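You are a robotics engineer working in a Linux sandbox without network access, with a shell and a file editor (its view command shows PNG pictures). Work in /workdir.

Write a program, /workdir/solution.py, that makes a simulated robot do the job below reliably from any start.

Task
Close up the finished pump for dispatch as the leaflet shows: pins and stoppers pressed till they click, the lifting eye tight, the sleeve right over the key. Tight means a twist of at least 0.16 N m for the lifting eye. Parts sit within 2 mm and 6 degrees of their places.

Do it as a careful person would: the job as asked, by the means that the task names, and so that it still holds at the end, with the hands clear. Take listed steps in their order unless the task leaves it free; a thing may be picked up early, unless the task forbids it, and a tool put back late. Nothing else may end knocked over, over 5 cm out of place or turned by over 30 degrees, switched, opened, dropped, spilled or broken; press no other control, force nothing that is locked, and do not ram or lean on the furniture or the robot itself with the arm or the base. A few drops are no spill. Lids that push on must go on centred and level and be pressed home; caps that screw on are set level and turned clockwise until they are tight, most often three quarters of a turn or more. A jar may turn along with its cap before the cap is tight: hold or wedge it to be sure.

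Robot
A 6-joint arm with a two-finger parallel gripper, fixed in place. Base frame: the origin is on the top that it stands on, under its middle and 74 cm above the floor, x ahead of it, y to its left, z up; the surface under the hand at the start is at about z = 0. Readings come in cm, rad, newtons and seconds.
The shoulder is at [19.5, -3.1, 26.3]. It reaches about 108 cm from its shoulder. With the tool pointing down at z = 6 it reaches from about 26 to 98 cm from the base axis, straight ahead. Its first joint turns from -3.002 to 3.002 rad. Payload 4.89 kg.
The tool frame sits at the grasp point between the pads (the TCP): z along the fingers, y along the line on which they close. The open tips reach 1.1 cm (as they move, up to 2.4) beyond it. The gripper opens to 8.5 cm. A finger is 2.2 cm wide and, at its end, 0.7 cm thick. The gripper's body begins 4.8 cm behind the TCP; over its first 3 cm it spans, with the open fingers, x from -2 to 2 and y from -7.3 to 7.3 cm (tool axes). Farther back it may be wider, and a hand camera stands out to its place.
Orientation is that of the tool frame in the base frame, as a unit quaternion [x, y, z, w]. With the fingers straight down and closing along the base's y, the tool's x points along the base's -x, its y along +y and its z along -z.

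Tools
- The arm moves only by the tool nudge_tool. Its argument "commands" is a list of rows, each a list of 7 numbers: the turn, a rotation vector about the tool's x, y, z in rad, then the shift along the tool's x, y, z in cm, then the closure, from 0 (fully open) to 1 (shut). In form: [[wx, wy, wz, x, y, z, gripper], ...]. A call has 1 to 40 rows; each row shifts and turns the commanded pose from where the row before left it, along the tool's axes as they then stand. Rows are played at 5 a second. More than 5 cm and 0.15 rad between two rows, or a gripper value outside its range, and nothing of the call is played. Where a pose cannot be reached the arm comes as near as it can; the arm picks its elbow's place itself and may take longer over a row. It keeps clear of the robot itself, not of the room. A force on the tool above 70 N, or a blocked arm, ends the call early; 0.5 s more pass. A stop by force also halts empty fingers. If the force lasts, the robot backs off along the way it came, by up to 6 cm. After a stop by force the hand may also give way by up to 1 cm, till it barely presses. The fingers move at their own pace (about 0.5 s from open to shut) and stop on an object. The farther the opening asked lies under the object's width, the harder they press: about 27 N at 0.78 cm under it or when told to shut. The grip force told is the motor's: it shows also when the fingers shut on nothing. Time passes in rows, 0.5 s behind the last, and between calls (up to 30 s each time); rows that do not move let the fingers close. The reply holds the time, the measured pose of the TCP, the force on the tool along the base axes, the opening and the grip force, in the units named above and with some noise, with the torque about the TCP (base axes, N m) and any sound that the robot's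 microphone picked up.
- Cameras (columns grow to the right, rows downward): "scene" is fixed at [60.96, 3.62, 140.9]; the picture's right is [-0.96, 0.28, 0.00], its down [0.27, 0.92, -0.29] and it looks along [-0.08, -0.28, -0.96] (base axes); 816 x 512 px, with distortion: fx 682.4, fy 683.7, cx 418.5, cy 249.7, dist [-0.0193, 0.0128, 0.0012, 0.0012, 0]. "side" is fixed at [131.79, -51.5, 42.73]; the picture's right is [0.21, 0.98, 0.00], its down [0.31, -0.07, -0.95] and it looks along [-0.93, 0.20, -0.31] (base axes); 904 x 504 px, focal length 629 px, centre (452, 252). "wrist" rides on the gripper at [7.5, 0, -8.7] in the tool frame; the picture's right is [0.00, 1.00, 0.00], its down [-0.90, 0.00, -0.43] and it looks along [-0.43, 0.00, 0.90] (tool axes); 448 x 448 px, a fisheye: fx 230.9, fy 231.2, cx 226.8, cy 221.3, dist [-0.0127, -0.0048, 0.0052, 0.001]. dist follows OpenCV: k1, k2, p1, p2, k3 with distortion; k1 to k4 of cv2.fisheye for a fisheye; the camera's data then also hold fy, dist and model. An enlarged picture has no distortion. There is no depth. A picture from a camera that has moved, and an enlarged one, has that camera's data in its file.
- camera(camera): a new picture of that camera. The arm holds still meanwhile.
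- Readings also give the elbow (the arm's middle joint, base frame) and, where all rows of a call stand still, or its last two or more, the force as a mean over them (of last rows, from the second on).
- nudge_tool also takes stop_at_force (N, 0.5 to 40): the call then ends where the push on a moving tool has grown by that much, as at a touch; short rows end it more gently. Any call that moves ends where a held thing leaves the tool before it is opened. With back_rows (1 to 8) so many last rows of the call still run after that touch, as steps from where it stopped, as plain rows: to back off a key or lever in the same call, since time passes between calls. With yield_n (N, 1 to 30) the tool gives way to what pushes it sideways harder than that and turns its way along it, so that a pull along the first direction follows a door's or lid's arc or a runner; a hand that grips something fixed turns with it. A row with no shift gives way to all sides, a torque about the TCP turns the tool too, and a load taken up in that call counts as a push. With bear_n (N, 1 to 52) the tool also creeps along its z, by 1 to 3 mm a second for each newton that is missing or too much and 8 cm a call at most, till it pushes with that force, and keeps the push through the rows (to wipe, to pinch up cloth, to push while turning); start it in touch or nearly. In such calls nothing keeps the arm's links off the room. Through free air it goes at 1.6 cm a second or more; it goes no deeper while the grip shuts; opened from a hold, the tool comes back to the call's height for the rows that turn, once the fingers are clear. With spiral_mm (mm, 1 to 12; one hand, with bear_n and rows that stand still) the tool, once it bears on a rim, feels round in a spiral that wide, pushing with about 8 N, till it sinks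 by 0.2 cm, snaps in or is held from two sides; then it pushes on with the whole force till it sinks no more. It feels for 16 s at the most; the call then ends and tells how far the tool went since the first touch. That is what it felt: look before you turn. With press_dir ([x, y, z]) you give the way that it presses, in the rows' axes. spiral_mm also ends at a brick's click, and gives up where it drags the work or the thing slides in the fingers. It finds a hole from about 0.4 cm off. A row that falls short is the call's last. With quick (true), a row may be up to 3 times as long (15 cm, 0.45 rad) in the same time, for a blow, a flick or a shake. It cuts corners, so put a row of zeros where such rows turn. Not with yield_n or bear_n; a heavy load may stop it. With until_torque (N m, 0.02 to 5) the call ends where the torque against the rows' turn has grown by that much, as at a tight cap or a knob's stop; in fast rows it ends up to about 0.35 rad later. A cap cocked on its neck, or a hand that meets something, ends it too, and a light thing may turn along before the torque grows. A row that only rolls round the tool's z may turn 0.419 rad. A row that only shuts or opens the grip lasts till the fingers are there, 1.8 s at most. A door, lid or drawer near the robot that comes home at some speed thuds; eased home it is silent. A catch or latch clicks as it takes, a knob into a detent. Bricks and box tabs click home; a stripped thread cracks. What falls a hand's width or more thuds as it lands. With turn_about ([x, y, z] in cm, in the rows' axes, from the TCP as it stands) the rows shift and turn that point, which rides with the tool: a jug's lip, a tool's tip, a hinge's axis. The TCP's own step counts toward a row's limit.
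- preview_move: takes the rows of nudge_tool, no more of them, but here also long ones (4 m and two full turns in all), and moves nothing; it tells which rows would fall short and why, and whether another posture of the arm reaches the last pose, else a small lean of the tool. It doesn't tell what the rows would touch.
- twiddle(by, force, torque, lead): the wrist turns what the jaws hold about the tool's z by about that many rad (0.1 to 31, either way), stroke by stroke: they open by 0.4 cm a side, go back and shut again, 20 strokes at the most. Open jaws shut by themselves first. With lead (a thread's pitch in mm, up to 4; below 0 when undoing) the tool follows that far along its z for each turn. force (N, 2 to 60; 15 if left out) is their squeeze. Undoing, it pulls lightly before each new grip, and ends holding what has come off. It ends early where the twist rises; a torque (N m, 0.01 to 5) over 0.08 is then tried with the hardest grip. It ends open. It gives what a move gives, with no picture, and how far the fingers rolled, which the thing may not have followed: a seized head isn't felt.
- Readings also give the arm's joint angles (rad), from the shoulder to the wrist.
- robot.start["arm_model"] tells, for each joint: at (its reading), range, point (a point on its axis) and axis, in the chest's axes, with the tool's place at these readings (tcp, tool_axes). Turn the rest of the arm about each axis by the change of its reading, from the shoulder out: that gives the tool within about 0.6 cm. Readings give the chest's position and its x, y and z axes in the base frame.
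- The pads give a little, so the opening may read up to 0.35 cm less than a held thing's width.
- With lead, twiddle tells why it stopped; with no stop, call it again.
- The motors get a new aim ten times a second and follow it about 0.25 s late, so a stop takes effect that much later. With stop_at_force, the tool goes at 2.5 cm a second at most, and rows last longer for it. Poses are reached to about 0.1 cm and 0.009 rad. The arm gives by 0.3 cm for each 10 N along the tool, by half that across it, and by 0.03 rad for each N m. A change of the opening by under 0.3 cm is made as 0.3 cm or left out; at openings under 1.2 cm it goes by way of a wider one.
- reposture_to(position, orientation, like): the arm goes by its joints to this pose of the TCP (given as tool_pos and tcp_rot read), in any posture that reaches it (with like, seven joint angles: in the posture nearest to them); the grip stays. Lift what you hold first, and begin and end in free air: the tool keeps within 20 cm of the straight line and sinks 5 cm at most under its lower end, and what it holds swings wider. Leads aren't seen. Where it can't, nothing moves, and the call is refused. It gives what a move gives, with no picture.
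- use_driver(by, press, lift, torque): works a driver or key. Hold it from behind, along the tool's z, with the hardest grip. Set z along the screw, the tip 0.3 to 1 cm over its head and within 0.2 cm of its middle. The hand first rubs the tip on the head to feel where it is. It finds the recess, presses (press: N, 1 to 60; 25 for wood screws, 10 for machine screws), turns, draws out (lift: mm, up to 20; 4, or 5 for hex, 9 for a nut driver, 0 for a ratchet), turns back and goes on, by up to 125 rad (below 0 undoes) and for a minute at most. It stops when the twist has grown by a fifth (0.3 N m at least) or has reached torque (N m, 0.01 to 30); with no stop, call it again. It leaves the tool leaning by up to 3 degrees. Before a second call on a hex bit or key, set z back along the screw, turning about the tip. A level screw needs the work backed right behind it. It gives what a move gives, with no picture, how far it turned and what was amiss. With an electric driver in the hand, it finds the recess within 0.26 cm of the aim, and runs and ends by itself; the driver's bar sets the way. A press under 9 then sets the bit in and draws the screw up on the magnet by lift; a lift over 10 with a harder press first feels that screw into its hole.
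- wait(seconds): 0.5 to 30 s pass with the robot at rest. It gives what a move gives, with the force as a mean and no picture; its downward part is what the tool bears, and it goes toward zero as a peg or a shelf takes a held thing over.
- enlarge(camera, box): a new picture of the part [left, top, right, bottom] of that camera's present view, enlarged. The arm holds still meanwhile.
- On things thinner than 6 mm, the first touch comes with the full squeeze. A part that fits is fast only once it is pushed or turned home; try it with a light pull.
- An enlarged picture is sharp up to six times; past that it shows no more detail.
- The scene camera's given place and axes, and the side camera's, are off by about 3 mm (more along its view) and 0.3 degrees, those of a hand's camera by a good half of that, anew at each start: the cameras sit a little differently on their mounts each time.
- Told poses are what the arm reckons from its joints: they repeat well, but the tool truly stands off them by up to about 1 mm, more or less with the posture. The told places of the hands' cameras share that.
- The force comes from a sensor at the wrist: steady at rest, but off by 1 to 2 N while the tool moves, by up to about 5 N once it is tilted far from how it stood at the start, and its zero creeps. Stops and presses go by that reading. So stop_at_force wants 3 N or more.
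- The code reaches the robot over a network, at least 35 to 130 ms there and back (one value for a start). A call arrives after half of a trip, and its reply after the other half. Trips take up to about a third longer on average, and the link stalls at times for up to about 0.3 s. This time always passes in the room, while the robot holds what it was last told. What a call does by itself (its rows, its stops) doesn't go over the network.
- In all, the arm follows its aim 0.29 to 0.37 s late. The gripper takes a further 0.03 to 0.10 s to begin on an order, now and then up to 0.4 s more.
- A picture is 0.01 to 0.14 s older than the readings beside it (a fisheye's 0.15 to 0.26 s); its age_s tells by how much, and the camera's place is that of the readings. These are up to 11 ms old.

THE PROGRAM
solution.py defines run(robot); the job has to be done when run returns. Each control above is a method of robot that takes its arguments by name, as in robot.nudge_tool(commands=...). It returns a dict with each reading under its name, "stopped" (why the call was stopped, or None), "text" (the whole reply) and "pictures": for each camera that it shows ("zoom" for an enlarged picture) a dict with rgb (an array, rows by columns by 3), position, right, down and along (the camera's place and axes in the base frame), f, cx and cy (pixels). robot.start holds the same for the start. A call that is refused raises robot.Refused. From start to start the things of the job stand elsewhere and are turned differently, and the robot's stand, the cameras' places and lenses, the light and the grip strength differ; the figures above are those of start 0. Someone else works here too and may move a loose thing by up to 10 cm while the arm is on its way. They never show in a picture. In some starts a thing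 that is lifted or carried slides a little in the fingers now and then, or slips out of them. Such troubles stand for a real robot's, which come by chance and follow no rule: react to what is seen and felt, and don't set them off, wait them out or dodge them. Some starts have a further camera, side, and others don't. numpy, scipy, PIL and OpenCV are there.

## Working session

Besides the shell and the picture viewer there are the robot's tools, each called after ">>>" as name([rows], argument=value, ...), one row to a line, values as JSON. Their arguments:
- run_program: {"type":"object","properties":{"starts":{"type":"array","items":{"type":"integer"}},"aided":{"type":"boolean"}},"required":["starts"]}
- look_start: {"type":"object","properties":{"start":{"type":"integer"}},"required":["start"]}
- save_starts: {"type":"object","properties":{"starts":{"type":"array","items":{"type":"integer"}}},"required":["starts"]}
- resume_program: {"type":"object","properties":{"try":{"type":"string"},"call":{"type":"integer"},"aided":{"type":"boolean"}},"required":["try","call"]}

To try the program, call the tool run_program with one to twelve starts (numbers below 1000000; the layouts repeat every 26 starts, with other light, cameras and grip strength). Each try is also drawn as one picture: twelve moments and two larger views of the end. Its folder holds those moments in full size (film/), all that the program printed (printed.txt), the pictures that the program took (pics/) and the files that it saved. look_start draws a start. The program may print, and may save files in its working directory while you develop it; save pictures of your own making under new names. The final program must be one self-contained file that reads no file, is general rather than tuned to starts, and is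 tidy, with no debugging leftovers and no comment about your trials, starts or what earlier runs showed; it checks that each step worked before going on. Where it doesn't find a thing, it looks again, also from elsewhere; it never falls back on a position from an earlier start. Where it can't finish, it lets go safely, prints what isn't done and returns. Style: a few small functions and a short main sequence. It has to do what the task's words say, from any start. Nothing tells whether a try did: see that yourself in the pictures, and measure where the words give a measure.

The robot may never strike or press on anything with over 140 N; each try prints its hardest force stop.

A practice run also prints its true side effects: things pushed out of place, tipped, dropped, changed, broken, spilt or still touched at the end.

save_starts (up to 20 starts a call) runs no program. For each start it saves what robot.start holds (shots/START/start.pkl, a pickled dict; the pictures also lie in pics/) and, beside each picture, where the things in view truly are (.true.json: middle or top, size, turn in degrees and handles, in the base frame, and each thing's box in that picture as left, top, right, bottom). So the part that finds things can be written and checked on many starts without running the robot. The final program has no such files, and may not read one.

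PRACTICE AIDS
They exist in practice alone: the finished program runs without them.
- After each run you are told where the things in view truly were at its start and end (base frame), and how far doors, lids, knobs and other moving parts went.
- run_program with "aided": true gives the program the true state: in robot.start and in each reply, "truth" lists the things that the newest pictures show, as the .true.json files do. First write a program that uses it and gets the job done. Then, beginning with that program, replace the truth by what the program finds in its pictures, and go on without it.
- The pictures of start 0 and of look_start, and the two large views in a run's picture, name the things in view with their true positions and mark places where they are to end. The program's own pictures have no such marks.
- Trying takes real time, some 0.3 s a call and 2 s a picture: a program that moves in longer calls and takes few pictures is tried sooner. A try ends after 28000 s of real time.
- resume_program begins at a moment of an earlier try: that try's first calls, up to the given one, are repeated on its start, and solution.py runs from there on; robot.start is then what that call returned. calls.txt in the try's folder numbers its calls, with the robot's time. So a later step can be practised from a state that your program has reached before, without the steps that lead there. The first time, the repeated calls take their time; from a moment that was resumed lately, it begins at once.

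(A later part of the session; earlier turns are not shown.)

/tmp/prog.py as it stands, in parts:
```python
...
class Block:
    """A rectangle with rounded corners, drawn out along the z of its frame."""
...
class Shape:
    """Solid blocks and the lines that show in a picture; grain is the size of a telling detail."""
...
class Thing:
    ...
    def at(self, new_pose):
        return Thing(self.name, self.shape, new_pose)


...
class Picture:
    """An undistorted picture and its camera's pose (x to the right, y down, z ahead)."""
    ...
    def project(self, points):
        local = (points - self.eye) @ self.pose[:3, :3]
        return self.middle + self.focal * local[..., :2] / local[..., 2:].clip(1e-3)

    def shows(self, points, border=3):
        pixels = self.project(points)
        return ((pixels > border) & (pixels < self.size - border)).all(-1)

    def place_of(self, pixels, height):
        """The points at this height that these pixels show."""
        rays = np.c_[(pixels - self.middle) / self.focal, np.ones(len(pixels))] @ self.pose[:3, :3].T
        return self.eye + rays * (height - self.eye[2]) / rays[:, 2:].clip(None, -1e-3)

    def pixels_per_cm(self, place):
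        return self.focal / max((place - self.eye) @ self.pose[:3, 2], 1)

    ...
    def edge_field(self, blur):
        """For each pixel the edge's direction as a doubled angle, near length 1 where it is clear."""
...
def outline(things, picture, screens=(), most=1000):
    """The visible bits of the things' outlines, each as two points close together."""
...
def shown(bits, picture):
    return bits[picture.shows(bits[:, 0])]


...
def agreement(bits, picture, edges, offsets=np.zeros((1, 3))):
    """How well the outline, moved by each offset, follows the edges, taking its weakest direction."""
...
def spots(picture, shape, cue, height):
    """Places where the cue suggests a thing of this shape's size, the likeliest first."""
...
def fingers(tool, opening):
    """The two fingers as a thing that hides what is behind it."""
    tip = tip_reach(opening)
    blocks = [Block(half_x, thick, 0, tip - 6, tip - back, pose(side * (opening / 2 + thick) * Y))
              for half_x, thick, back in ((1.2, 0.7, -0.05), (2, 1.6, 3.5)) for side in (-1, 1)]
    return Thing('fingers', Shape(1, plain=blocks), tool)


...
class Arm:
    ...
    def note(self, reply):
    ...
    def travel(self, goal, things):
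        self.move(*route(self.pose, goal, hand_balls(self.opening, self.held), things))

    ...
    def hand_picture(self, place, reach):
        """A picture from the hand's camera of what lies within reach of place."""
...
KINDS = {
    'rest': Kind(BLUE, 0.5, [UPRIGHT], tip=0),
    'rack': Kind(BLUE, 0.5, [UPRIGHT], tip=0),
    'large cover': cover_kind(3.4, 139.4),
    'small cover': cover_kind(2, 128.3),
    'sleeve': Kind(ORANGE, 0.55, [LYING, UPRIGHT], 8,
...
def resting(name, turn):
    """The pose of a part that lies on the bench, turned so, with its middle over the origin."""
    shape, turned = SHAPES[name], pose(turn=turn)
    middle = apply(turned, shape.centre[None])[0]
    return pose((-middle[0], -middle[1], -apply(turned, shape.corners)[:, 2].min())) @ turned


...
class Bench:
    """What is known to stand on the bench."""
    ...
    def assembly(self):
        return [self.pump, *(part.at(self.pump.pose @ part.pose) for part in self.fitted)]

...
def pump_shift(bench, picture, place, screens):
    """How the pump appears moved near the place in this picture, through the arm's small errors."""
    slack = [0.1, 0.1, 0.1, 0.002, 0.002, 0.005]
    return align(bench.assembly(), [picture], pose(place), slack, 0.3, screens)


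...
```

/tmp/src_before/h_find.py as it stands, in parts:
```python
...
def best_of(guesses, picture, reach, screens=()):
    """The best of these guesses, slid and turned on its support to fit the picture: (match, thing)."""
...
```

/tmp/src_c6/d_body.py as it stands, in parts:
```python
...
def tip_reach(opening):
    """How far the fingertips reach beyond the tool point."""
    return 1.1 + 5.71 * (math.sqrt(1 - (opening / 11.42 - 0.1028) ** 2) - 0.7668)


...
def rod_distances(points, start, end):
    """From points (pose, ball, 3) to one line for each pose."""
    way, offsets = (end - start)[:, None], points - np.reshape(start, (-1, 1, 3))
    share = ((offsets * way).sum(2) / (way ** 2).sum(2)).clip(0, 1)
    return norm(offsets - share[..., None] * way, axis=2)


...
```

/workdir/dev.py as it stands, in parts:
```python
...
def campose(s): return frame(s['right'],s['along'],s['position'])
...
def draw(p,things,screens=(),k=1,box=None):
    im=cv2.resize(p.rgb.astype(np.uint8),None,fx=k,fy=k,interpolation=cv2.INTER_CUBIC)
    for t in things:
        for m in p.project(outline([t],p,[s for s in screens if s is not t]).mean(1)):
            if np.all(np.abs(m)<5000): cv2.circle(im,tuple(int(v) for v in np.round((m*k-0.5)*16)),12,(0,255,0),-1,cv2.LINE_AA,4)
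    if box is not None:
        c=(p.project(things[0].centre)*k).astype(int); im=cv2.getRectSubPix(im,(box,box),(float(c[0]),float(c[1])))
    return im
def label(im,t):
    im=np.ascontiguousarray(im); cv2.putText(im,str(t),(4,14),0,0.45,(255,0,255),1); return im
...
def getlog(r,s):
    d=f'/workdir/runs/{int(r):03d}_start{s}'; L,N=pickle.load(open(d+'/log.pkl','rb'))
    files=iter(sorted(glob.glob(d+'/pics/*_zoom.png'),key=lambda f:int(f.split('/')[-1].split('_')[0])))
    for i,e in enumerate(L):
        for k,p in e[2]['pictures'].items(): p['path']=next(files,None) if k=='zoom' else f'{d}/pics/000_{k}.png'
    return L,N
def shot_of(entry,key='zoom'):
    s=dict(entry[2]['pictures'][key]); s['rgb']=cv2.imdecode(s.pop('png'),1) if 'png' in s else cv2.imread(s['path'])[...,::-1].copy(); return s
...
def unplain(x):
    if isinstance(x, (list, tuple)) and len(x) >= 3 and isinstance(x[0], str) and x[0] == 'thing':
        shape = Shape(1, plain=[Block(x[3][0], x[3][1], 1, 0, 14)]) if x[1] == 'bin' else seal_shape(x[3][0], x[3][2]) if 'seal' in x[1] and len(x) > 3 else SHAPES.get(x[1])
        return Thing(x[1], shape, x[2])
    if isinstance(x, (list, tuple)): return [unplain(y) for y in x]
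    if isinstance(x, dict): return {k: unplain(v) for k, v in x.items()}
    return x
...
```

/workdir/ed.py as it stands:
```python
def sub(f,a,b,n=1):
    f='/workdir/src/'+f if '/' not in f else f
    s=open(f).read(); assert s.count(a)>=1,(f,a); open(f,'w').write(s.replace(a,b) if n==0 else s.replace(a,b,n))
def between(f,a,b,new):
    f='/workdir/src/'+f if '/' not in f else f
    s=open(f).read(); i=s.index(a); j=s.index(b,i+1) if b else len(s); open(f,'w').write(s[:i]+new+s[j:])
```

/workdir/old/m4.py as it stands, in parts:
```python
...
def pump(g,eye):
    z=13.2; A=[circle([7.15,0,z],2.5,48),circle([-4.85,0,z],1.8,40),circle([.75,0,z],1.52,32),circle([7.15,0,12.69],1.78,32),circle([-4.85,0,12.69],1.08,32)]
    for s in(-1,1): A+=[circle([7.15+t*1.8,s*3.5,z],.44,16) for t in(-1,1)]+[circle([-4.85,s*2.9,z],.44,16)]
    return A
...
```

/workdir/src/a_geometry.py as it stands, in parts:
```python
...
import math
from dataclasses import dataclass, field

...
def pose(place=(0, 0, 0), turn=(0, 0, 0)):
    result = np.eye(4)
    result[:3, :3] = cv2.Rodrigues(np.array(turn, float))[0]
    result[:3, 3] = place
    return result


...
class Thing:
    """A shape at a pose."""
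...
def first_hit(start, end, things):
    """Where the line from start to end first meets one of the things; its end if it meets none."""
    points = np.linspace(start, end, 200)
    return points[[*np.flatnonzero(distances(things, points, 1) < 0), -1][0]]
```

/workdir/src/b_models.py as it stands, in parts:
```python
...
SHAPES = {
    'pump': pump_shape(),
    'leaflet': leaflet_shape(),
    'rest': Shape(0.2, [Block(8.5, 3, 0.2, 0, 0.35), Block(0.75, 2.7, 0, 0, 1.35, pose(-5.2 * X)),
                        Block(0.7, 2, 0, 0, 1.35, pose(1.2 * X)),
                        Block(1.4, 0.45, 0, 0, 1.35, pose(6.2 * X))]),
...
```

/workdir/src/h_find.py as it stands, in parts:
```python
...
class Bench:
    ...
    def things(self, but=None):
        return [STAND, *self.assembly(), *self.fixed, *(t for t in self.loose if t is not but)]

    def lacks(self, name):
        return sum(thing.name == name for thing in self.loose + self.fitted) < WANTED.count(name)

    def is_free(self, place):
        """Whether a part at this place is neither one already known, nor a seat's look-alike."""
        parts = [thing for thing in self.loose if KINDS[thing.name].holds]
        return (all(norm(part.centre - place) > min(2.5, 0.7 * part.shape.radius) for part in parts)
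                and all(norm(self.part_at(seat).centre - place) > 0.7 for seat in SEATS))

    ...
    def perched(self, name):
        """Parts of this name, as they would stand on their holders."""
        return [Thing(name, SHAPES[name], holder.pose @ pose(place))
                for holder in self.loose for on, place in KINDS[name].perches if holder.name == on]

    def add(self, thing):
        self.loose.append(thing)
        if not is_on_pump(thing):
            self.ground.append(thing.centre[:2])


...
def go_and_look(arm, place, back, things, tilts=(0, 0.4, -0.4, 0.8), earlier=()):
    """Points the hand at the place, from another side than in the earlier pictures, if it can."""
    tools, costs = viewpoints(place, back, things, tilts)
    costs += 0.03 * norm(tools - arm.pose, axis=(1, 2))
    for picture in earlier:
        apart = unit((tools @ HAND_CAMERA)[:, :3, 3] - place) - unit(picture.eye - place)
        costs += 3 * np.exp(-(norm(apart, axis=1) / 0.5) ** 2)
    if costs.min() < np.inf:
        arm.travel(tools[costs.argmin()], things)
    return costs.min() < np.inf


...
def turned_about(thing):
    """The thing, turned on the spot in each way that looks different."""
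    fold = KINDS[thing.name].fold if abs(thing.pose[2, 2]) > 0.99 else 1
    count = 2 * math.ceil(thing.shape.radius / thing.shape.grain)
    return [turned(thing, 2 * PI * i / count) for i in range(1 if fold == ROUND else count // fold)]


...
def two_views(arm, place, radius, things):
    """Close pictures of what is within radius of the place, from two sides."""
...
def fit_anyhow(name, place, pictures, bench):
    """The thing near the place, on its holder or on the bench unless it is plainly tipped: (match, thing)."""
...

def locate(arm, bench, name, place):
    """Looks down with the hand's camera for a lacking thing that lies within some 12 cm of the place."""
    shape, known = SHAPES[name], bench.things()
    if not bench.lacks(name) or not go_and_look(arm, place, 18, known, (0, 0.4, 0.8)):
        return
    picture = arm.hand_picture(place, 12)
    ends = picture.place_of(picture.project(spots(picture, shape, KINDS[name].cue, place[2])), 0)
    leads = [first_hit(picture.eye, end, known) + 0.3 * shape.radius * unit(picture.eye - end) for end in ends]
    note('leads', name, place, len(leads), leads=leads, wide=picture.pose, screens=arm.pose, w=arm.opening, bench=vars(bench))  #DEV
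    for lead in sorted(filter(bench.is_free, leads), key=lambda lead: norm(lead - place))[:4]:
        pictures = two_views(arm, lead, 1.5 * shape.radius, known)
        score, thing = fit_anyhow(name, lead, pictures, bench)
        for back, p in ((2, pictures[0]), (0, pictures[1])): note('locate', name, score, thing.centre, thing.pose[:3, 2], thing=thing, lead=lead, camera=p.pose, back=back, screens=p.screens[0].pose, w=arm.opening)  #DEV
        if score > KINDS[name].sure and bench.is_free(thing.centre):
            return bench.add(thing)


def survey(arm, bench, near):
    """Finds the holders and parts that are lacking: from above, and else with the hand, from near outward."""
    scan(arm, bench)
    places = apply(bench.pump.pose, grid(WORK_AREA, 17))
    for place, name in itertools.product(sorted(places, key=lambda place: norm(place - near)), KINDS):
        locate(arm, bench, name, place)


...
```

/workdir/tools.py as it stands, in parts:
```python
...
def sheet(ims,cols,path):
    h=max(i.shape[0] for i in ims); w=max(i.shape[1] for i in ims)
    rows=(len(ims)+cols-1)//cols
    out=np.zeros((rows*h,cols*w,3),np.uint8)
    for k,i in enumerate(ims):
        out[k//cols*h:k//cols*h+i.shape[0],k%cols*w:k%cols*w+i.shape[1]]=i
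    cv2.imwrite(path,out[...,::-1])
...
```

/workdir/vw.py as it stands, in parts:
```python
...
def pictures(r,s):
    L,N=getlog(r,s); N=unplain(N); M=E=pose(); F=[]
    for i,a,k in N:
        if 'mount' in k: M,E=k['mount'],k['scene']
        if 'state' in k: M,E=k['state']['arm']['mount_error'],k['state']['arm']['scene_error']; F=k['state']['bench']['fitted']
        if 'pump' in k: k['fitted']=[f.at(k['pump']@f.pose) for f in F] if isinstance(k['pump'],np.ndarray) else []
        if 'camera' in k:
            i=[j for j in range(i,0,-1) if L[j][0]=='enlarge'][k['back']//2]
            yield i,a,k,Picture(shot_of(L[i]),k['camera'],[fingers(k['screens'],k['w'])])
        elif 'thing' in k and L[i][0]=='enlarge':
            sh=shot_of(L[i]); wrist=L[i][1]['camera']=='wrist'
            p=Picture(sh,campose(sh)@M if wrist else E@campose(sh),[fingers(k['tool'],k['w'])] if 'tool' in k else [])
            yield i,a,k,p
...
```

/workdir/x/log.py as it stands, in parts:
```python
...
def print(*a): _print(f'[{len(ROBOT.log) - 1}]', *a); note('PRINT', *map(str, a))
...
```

View /workdir/start0/pics/000_scene.png

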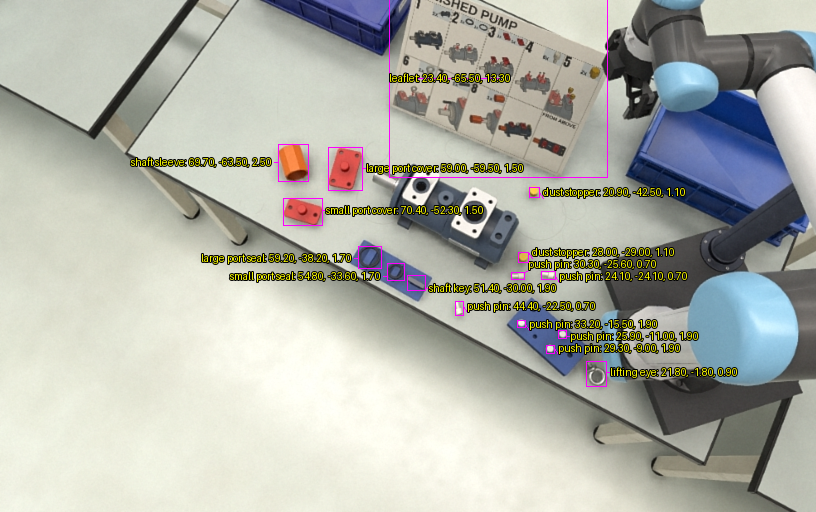

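```bash
cd /workdir; export OPENBLAS_NUM_THREADS=1; rm -rf /tmp/src_c7; cp -r src /tmp/src_c7; cat > /tmp/e.py <<'EOF'
from ed import *
between('h_find.py','def locate(','def survey(','''def leads(name, picture, place, bench):
    """Where a thing of this name may be, judging by one picture: a few places, the likeliest first."""
    kind, shape, known, places = KINDS[name], SHAPES[name], bench.things(), []
    ends = picture.place_of(picture.project(spots(picture, shape, kind.cue, place[2])), 0)
    hits = [first_hit(picture.eye, end, known) for end in ends]
    guesses = [Thing(name, shape, pose(hit) @ resting(name, kind.rests[0])) for hit in hits]
    guesses += [thing for thing in bench.perched(name) if picture.shows(thing.centre)]
    fits = [best_of(turned_about(guess), picture, shape.radius) for guess in guesses]
    for score, thing in sorted(fits, key=lambda fit: 0.02 * norm(fit[1].centre - place) - fit[0]):
        is_new = all(norm(thing.centre - other) > shape.radius for other in places)
        if score > 0.2 and is_new and bench.is_free(thing.centre):
            places.append(thing.centre)
    note('leads', name, place, len(fits), np.array(places[:3]), leads=places, wide=picture.pose, bench=vars(bench))  #DEV
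    return places[:3]


def locate(arm, bench, name, place):
    """Looks down with the hand's camera for a lacking thing that lies within some 12 cm of the place."""
    if not bench.lacks(name) or not go_and_look(arm, place, 18, bench.things(), (0, 0.4, 0.8)):
        return
    for lead in leads(name, arm.hand_picture(place, 12), place, bench):
        pictures = two_views(arm, lead, 1.5 * SHAPES[name].radius, bench.things())
        score, thing = fit_anyhow(name, lead, pictures, bench)
        for back, p in ((2, pictures[0]), (0, pictures[1])): note('locate', name, score, thing.centre, thing.pose[:3, 2], thing=thing, lead=lead, camera=p.pose, back=back, screens=p.screens[0].pose, w=arm.opening)  #DEV
        if score > KINDS[name].sure and bench.is_free(thing.centre):
            return bench.add(thing)


''')
sub('h_find.py','''    if costs.min() < np.inf:
        arm.travel(tools[costs.argmin()], things)
    return costs.min() < np.inf
''','''    for best in np.argsort(costs)[:min(3, np.isfinite(costs).sum())]:
        with suppress(Setback):
            arm.travel(tools[best], things)
            return True
    return False
''')
sub('a_geometry.py','from dataclasses','from contextlib import suppress\nfrom dataclasses')
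EOF
python /tmp/e.py; python t20.py 2>&1 | tail -20
```

```text
26 75 large seal 29 [(0.89, 0.9), (0.89, 0.9), (0.85, 1.1), (0.32, 8.3), (0.32, 8.3), (0.51, 18.4)] 1
26 132 small seal 58 [(0.9, 0.6), (0.9, 0.6), (0.89, 0.4), (0.88, 0.4), (0.67, 12.0), (0.62, 8.6)] 1
26 192 large cover 4 [(0.97, 0.1), (0.97, 0.1), (0.97, 0.1), (0.25, 8.2)] 1
27 74 large cover 6 [(0.98, 0.2), (0.98, 0.2), (0.98, 0.2), (0.98, 0.2), (0.98, 0.2), (0.98, 0.2)] 2
27 132 small cover 7 [(0.96, 0.1), (0.96, 0.1), (0.96, 0.1), (0.96, 0.1), (0.96, 0.1), (0.96, 0.1)] 1
27 188 pin 29 [(0.73, 6.5), (0.72, 6.5), (0.65, 10.2), (0.62, 10.2), (0.53, 13.8), (0.48, 13.7)] 4
27 289 stopper 11 [(0.94, 0.0), (0.93, 0.0), (0.93, 0.0), (0.93, 0.1), (0.92, 0.1), (0.93, 8.6)] 0
27 351 eye 1 [(0.55, 0.5)] 0
27 382 eye 3 [(0.62, 0.1), (0.3, 2.6), (0.1, 12.9)] 1
27 415 eye 6 [(0.61, 0.1), (0.14, 9.8), (0.28, 18.3), (0.05, 9.5), (0.02, 12.5)] 2
27 441 eye 3 [(0.62, 0.3), (0.12, 10.7), (0.06, 12.8)] 1
27 485 eye 4 [(0.72, 0.2), (0.33, 13.4), (0.15, 9.6), (0.19, 16.3)] 1
27 527 eye 5 [(0.7, 0.1), (0.29, 12.3), (0.15, 9.6), (0.12, 12.6), (0.14, 16.6)] 1
27 575 eye 9 [(0.65, 0.1), (0.54, 14.1), (0.44, 18.1), (0.27, 12.3), (0.22, 11.9), (0.14, 9.6)] 2
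27 606 eye 9 [(0.54, 0.4), (0.54, 21.9), (0.28, 12.1), (0.29, 17.5), (0.13, 9.2), (0.08, 8.9)] 2
27 654 eye 4 [(0.37, 1.5), (0.27, 10.6), (0.15, 9.1), (0.09, 14.8)] 1
27 686 eye 9 [(0.42, 1.4), (0.19, 11.0), (0.08, 8.7), (0.07, 8.5), (0.1, 12.4), (0.1, 13.3)] 2
27 733 eye 9 [(0.64, 0.3), (0.25, 11.0), (0.13, 11.5), (0.05, 8.9), (0.17, 15.5), (0.16, 13.2)] 2
27 786 eye 3 [(0.32, 12.6), (0.21, 9.2), (0.1, 14.0)] 1
27 817 eye 40 [(0.26, 21.9), (0.29, 20.9), (0.27, 22.0), (0.28, 27.4), (0.38, 31.2), (0.28, 28.4)] 9
```

```bash
cd /workdir; export OPENBLAS_NUM_THREADS=1; cat > t21.py <<'EOF'
from vw import *
for s in (12,0,3,7):
  L,N=getlog(24,s); N=unplain(N); M=pose(); out=[]
  for i,a,k in N:
    if 'state' in k: M=k['state']['arm']['mount_error']; b=Bench(**k['state']['bench'])
    if a[0]=='hand' and 'tool' in k:
        sh=shot_of(L[i]); p=Picture(sh,campose(sh)@M,[fingers(k['tool'],k['w'])]); part=k['thing']
        sft=pump_shift(b,p,part.centre-2.5*part.pose[:3,2],[part]); A=[t.at(sft@t.pose) for t in b.assembly()]
        bits=shown(outline(A,p,[part]),p); blur=0.06*p.pixels_per_cm(part.centre)
        good=agreement(bits,p,p.edge_field(blur))[0]
        bad=[]
        for d in ((2,1,0),(-3,2,0),(1,-5,0)):
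            b2=Bench(b.pump.at(pose(d)@b.pump.pose),fitted=b.fitted); sft=pump_shift(b2,p,part.centre,[part]); A=[t.at(sft@t.pose) for t in b2.assembly()]
            bb=shown(outline(A,p,[part]),p); bad.append(agreement(bb,p,p.edge_field(blur))[0] if len(bb) else 0)
        out.append(f'{a[1][:7]} {len(bits)} {good:.2f}/{max(bad):.2f}')
  print(s,' | '.join(out))
EOF
python t21.py
```

```text
12 large s 200 0.73/-0.05 | small s 232 0.70/0.02 | large c 325 0.67/-0.02 | small c 233 0.66/0.02 | pin 255 0.79/0.09 | pin 393 0.60/-0.00 | pin 305 0.75/0.01 | pin 446 0.73/0.07 | pin 368 0.65/-0.02 | pin 317 0.68/0.02 | stopper 99 0.46/0.03 | stopper 285 0.77/0.10 | eye 679 0.80/-0.03 | key 134 0.60/0.31 | sleeve 604 0.05/0.03
0 large s 199 0.75/-0.03 | small s 185 0.80/0.02 | large c 319 0.52/0.08 | small c 200 0.60/0.08 | pin 256 0.83/0.25 | pin 160 0.91/0.04 | pin 264 0.80/-0.05 | pin 442 0.62/-0.06 | pin 674 0.65/0.17 | pin 462 0.65/0.05 | pin 385 0.69/0.06 | stopper 259 0.72/0.31 | stopper 260 0.76/0.01 | eye 455 0.69/0.02 | key 106 0.73/0.20 | sleeve 564 0.05/0.06
3 large s 171 0.85/-0.06 | small s 229 0.70/0.13 | large c 243 0.53/-0.02Traceback (most recent call last):
  File "/workdir/t21.py", line 3, in <module>
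    L,N=getlog(24,s); N=unplain(N); M=pose(); out=[]
        ~~~~~~^^^^^^
  File "/workdir/dev.py", line 30, in getlog
    d=f'/workdir/runs/{int(r):03d}_start{s}'; L,N=pickle.load(open(d+'/log.pkl','rb'))
                                                  ~~~~~~~~~~~^^^^^^^^^^^^^^^^^^^^^^^^^
EOFError: Ran out of input
```

```bash
cd /workdir; export OPENBLAS_NUM_THREADS=1; cat > t22.py <<'EOF'
from vw import *
ims=[]
for s in (12,0):
  L,N=getlog(24,s); N=unplain(N); M=pose(); out=[]
  for i,a,k in N:
    if 'state' in k: M=k['state']['arm']['mount_error']; b=Bench(**k['state']['bench'])
    if a[0]=='hand' and 'tool' in k and a[1] in('sleeve','key'):
        sh=shot_of(L[i]); p=Picture(sh,campose(sh)@M,[fingers(k['tool'],k['w'])]); part=k['thing']
        A=b.assembly()
        ims.append(label(draw(p,A+[part],A+[part],k=1.3),f'{s} {i}'))
sheet(ims,2,'v/a.png')
EOF
python t22.py
```

```text
(no output)
```

View /workdir/v/a.png

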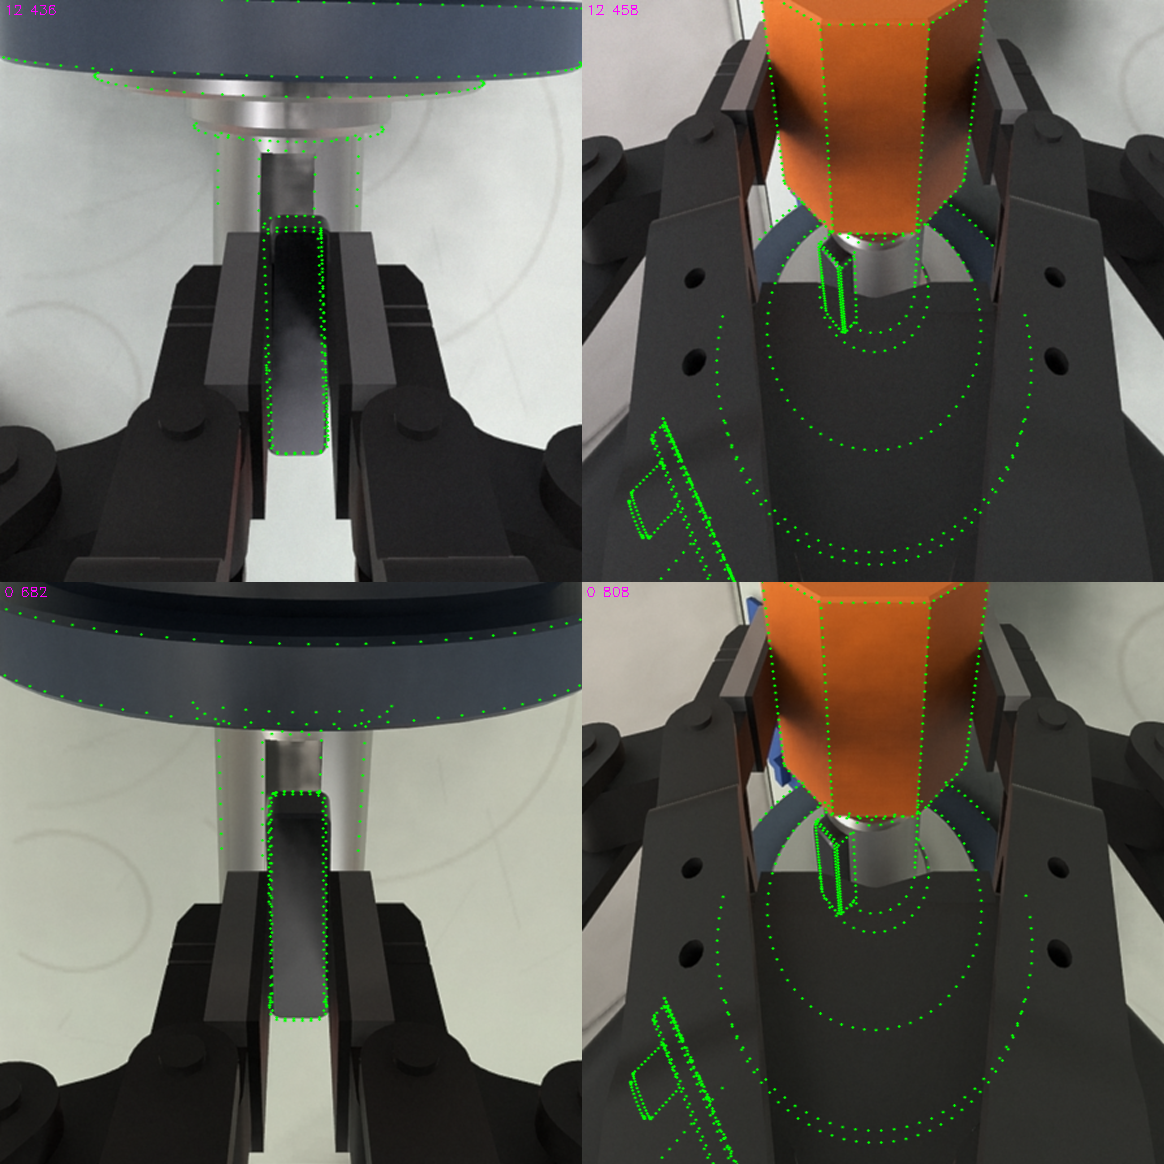

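```bash
cd /workdir; export OPENBLAS_NUM_THREADS=1; cat > /tmp/e.py <<'EOF'
from ed import *
between('d_body.py','def fingers(','def rod_distances(','''def fingers(tool, opening):
    """The two fingers and the palm as a thing that hides what is behind it."""
    tip = tip_reach(opening)
    blocks = [Block(half_x, thick, 0, -12, tip - back, pose(side * (opening / 2 + thick) * Y))
              for half_x, thick, back in ((1.2, 0.7, -0.05), (2, 1.6, 3.5)) for side in (-1, 1)]
    return Thing('fingers', Shape(1, plain=[*blocks, Block(2, 7.3, 0, -20, -4.8)]), tool)


''')
EOF
python /tmp/e.py; python t22.py;  python t21.py 2>&1 | head -3
```

```text
12 large s 200 0.73/-0.05 | small s 232 0.70/0.02 | large c 325 0.67/-0.02 | small c 233 0.66/0.02 | pin 255 0.79/0.09 | pin 393 0.60/-0.00 | pin 305 0.75/0.01 | pin 446 0.73/0.07 | pin 368 0.65/-0.02 | pin 317 0.68/0.02 | stopper 99 0.46/0.03 | stopper 285 0.77/0.10 | eye 679 0.80/-0.03 | key 134 0.60/0.31 | sleeve 55 0.46/-0.05
0 large s 199 0.75/-0.03 | small s 185 0.80/0.02 | large c 317 0.52/0.09 | small c 200 0.60/0.08 | pin 256 0.83/0.25 | pin 160 0.91/0.04 | pin 264 0.80/-0.05 | pin 442 0.62/-0.06 | pin 674 0.65/0.17 | pin 462 0.65/0.05 | pin 385 0.69/0.06 | stopper 259 0.72/0.31 | stopper 260 0.76/0.01 | eye 448 0.69/0.03 | key 106 0.73/0.20 | sleeve 55 0.46/0.07
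3 large s 171 0.85/-0.06 | small s 229 0.70/0.13 | large c 243 0.53/-0.05
```

View /workdir/v/a.png

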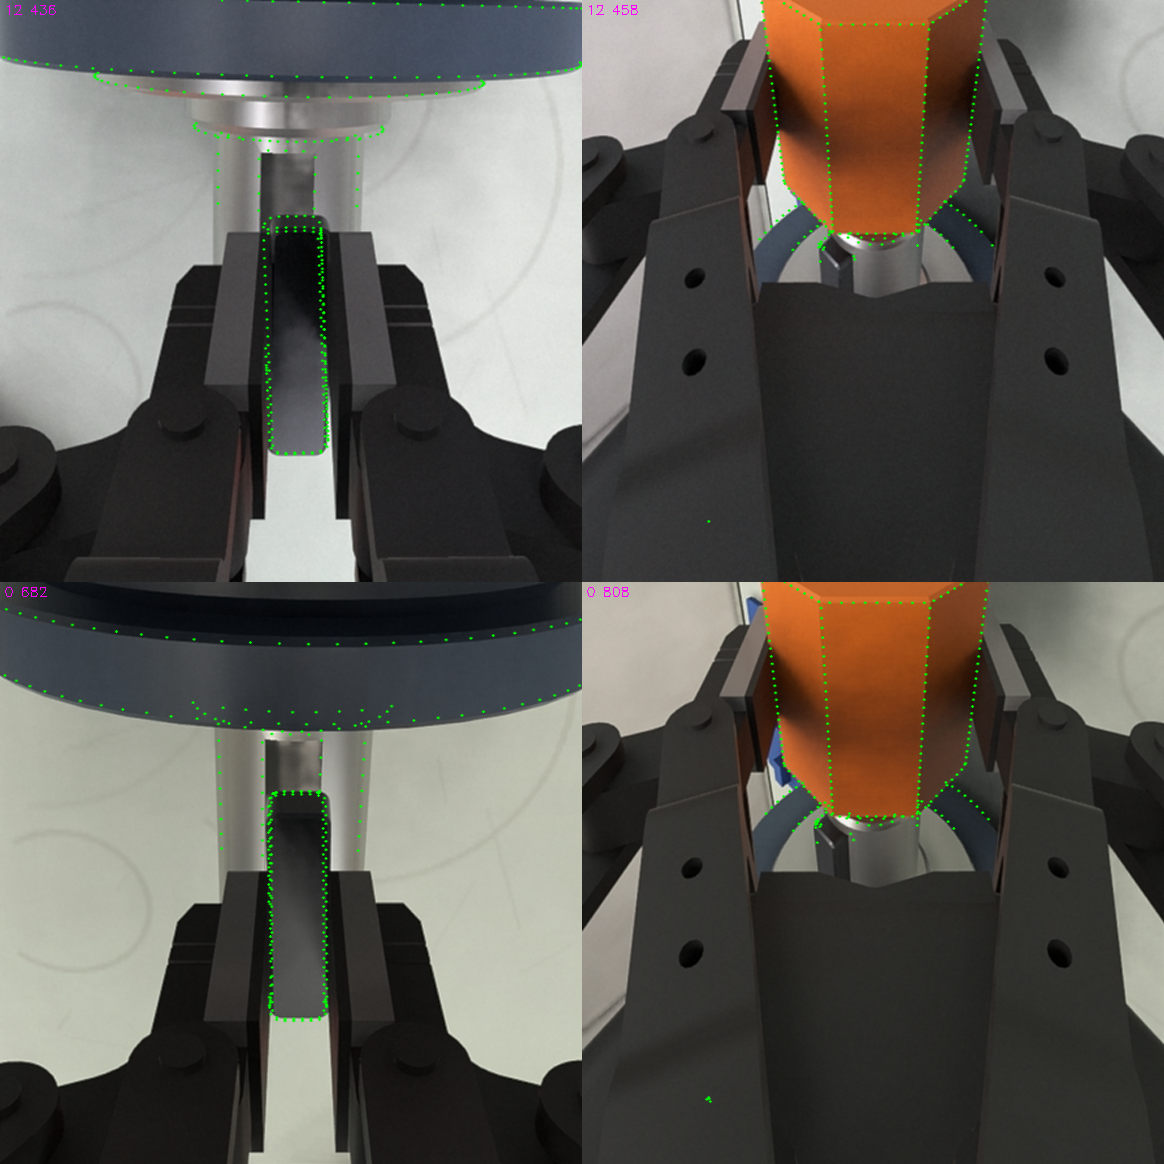

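```bash
cd /workdir; grep -h "examine sleeve" runs/02[0-9]_*/notes.txt | uniq | cut -c1-150 | head -20; grep -h " hand " runs/02[2-7]_*/notes.txt | grep SLID | cut -c1-200 | head; grep -h "gripped" runs/024_*/notes.txt | awk '{print $5,$3}' | sort | uniq -c | awk '$2<1.1'; grep -n "clicks" src/*.py x/*.py | cut -c1-120
```

```text
[819] examine sleeve 0.85 0.86 [ 0.82  0.85  0.37  0.2   0.12  0.08  0.08  0.04 -0.01 -0.04 -0.03] [-0.05 -0.01  0.18] [ 0.   -0.01 -0.02]
[819] examine sleeve 0.85 0.83 [ 0.82  0.85  0.37  0.2   0.12  0.08  0.08  0.04 -0.01 -0.04 -0.03] [-0.05 -0.01  0.18] [ 0.   -0.01 -0.02]
[469] examine sleeve 0.85 0.82 [ 0.85  0.85  0.33  0.24  0.02  0.05  0.06  0.02 -0.03 -0.1   0.05] [-0.05  0.02  0.03] [ 0.   -0.02 -0.04]
[469] examine sleeve 0.85 0.88 [ 0.85  0.85  0.33  0.24  0.02  0.05  0.06  0.02 -0.03 -0.1   0.05] [-0.05  0.02  0.03] [ 0.   -0.02 -0.04]
[54] hand large seal 0.46 [ 0.03 -0.13 -0.  ] [ 0. -0.  0.] SLID 0.66 [ 0.72 -0.13 -0.4 ] [-0.   -0.4   0.01] 1.8
[375] hand pin 0.65 [ 0.09 -0.02  0.  ] [ 0.  0. -0.] SLID 0.79 [-0.42 -0.01  0.68] [-0.    0.12 -0.  ] 18.9
[682] hand key 0.59 [ 0.1  -0.03  0.  ] [-0.    0.   -0.01] SLID 0.87 [-0.05 -0.05  0.85] [ 0.01 -0.44 -0.01] 17.7
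[436] hand key 0.07 [-0.27 -0.09 -0.01] [ 0.    0.   -0.01] SLID 0.62 [-0.58 -0.05  0.1 ] [ 0.   -0.03 -0.05] 31.4
[764] hand eye 0.33 [ 0.3  -0.04  0.01] [-0.    0.    0.01] SLID 0.46 [-0.13 -0.03  0.91] [-0.   -0.3   0.01] 17.6
      2 1 0.99
src/e_arm.py:14:        self.mount_error, self.scene_error, self.clicks = pose(), pose(), 0
src/e_arm.py:23:        self.clicks += 'snap' in self.text or 'click' in self.text
src/i_skills.py:214:        note('in', (inv(goal) @ arm.pose @ arm.held.pose)[:3, 3], short, arm.force, bool(arm.stopped
src/i_skills.py:259:    """Presses a pin or a stopper with the shut fingertips until it clicks home."""
src/i_skills.py:271:        note('press', out, arm.force, bool(arm.stopped), arm.clicks, abs(tool[2, 0]))  #DEV
src/i_skills.py:276:        raise Setback(f'the {seat.name} sticks before it clicks')
```

```bash
cd /workdir; sed -n '/STATE 13/,$p' runs/024_start12/notes.txt | grep -v confirm | uniq | cut -c1-210; echo; sed -n '/STATE 13/,$p' runs/024_start0/notes.txt | grep -v confirm | uniq | cut -c1-210; ls runs/024_start0
```

```text
[426] STATE 13 key 77
[426] PLAN key 1.04 True [55.25  0.55  1.85] width 1 tilts [15. 15.]
[429] hover key 0.59 [-0.36  0.06 -0.  ]
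[433] gripped 0.99 31.2 1 [-0.01  0.1  -0.05] True
[436] hand key 0.07 [-0.27 -0.09 -0.01] [ 0.    0.   -0.01] SLID 0.62 [-0.58 -0.05  0.1 ] [ 0.   -0.03 -0.05] 31.4
[436] pump [-0.01 -0.    0.  ]
[439] in [-0.05  0.04 -0.13] 0 [-0.2 -1.4  6.5] False 8 31.2
[440] in [-0.06  0.06 -0.16] 0 [-0.04 -1.03  9.13] False 8 31.2
[446] examine key 0.77 0.89 [0.77 0.63] [ 0.1  -0.03 -0.03] [ 0.    0.03 -0.01]
[446] examine key 0.77 0.66 [0.77 0.63] [ 0.1  -0.03 -0.03] [ 0.    0.03 -0.01]
[446] STATE 14 sleeve 79
[448] mouth 0.72 0.38 0.69
[448] PLAN sleeve 1.78 True [ 83.86 -20.17   2.5 ] width 5 tilts [ 0. 45.]
[451] hover sleeve 0.87 [ 0.04  0.03 -0.  ]
[455] gripped 4.99 41.3 5 [-0.01 -0.02 -0.06] True
[458] hand sleeve 0.77 [-0.12  0.01 -0.01] [-0.   -0.01  0.  ] slid 0.77 [-0.13  0.02 -0.01] [-0.   -0.01  0.  ] 41.1
[458] pump [-0.02 -0.01 -0.01]
[462] in [-0.03 -0.05  0.01] 0 [ 1.7 -1.  -2.5] True 8 41.5
[463] in [-0.03 -0.04  0.01] 0 [ 7.83 -1.54 -3.76] False 8 41.0
[469] examine sleeve 0.85 0.82 [ 0.85  0.85  0.33  0.24  0.02  0.05  0.06  0.02 -0.03 -0.1   0.05] [-0.05  0.02  0.03] [ 0.   -0.02 -0.04]
[469] examine sleeve 0.85 0.88 [ 0.85  0.85  0.33  0.24  0.02  0.05  0.06  0.02 -0.03 -0.1   0.05] [-0.05  0.02  0.03] [ 0.   -0.02 -0.04]
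[470] PRINT The pump is closed up.

[673] STATE 13 key 274
[673] PLAN key 0.33 True [ 51.52 -30.     1.85] width 1 tilts [0. 0.]
[676] hover key 0.73 [-0.14 -0.04  0.  ]
[679] gripped 0.99 18.0 1 [ 0.03 -0.03 -0.09] True
[682] hand key 0.59 [ 0.1  -0.03  0.  ] [-0.    0.   -0.01] SLID 0.87 [-0.05 -0.05  0.85] [ 0.01 -0.44 -0.01] 17.7
[682] pump [0.06 0.01 0.02]
[685] in [-0.02  0.06 -0.01] 0 [-1.8 -1.2  7.6] False 8 17.5
[686] in [-0.04  0.05 -0.04] 0 [-1.28 -0.84  9.34] False 8 17.9
[692] examine key 0.51 0.76 [0.51 0.47] [0.   0.07 0.04] [-0.02 -0.01 -0.01]
[692] examine key 0.51 0.27 [0.51 0.47] [0.   0.07 0.04] [-0.02 -0.01 -0.01]
[692] PRINT key: the key does not sit right
[696] examine key 0.53 0.8 [0.53 0.44] [-0.04 -0.04  0.07] [ 0. -0.  0.]
[696] examine key 0.53 0.26 [0.53 0.44] [-0.04 -0.04  0.07] [ 0. -0.  0.]
[787] SURVEY 91 lacks [] 542
[787] PRINT key: no key is to be had
[791] examine key 0.57 0.81 [0.57 0.41] [-0.07 -0.04  0.01] [0.01 0.   0.01]
[791] examine key 0.57 0.32 [0.57 0.41] [-0.07 -0.04  0.01] [0.01 0.   0.01]
[795] examine key 0.56 0.81 [0.56 0.44] [-0.04 -0.05  0.07] [ 0. -0.  0.]
[795] examine key 0.56 0.3 [0.56 0.44] [-0.04 -0.05  0.07] [ 0. -0.  0.]
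[795] STATE 14 sleeve 544
[797] mouth 0.92 0.93 -0.7
[797] PLAN sleeve 1.93 True [ 69.72 -63.47   2.5 ] width 5 tilts [ 0. 45.]
[800] hover sleeve 0.62 [-0.04  0.09  0.  ]
[804] gripped 5.01 26.1 5 [-0.02 -0.03 -0.09] True
[808] hand sleeve 0.77 [-0.09  0.01 -0.03] [-0.   -0.02  0.  ] slid 0.73 [-0.18  0.01  0.04] [ 0.   -0.03  0.  ] 26.2
[808] pump [-0.03  0.02  0.05]
[812] in [ 0.05 -0.02 -0.05] 0 [ 0.1 -0.9  0.4] True 8 26.2
[813] in [ 0.04 -0.01 -0.06] 0 [ 4.82 -5.86 -0.89] False 8 26.7
[819] examine sleeve 0.85 0.86 [ 0.82  0.85  0.37  0.2   0.12  0.08  0.08  0.04 -0.01 -0.04 -0.03] [-0.05 -0.01  0.18] [ 0.   -0.01 -0.02]
[819] examine sleeve 0.85 0.83 [ 0.82  0.85  0.37  0.2   0.12  0.08  0.08  0.04 -0.01 -0.04 -0.03] [-0.05 -0.01  0.18] [ 0.   -0.01 -0.02]
[820] PRINT The pump is closed up.
calls.txt
film
film.png
log.pkl
notes.txt
pics
printed.txt
solution.py
```

```bash
cd /workdir; export OPENBLAS_NUM_THREADS=1; python vw.py 24 0,12 'examine key,hover key,hand key' 4 400; grep -h "examine" runs/02[4-7]_*/notes.txt | grep -v seal | awk '{n=($3=="large"||$3=="small")?$3$4:$3; s=($3=="large"||$3=="small")?$5:$4; print n,s}' | uniq | sort | awk '{a[$1]=a[$1]" "$2} END{for(k in a) print k,a[k]}'
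```

```text
key  0.51 0.53 0.56 0.57 0.77
smallcover  0.32 0.33 0.33 0.33 0.34 0.34 0.35 0.35 0.36 0.37 0.39 0.43 0.87 0.91 0.92
stopper  0.08 0.83 0.86 0.87 0.87
pin  0.04 0.05 0.06 0.07 0.12 0.13 0.75 0.76 0.77 0.79 0.8 0.8 0.81 0.81 0.82 0.84 0.86 0.86 0.87
sleeve  0.85 0.85
largecover  0.3 0.31 0.32 0.32 0.32 0.32 0.34 0.34 0.35 0.36 0.37 0.37 0.37 0.38 0.38 0.38 0.38 0.38 0.38 0.38 0.38 0.38 0.39 0.39 0.39 0.39 0.39 0.39 0.4 0.4 0.4 0.41 0.41 0.43 0.43 0.43 0.44 0.44 0.91 0.92 0.92 0.92 0.94
eye  0.04 0.12 0.13 0.14 0.64 0.72 0.73
```

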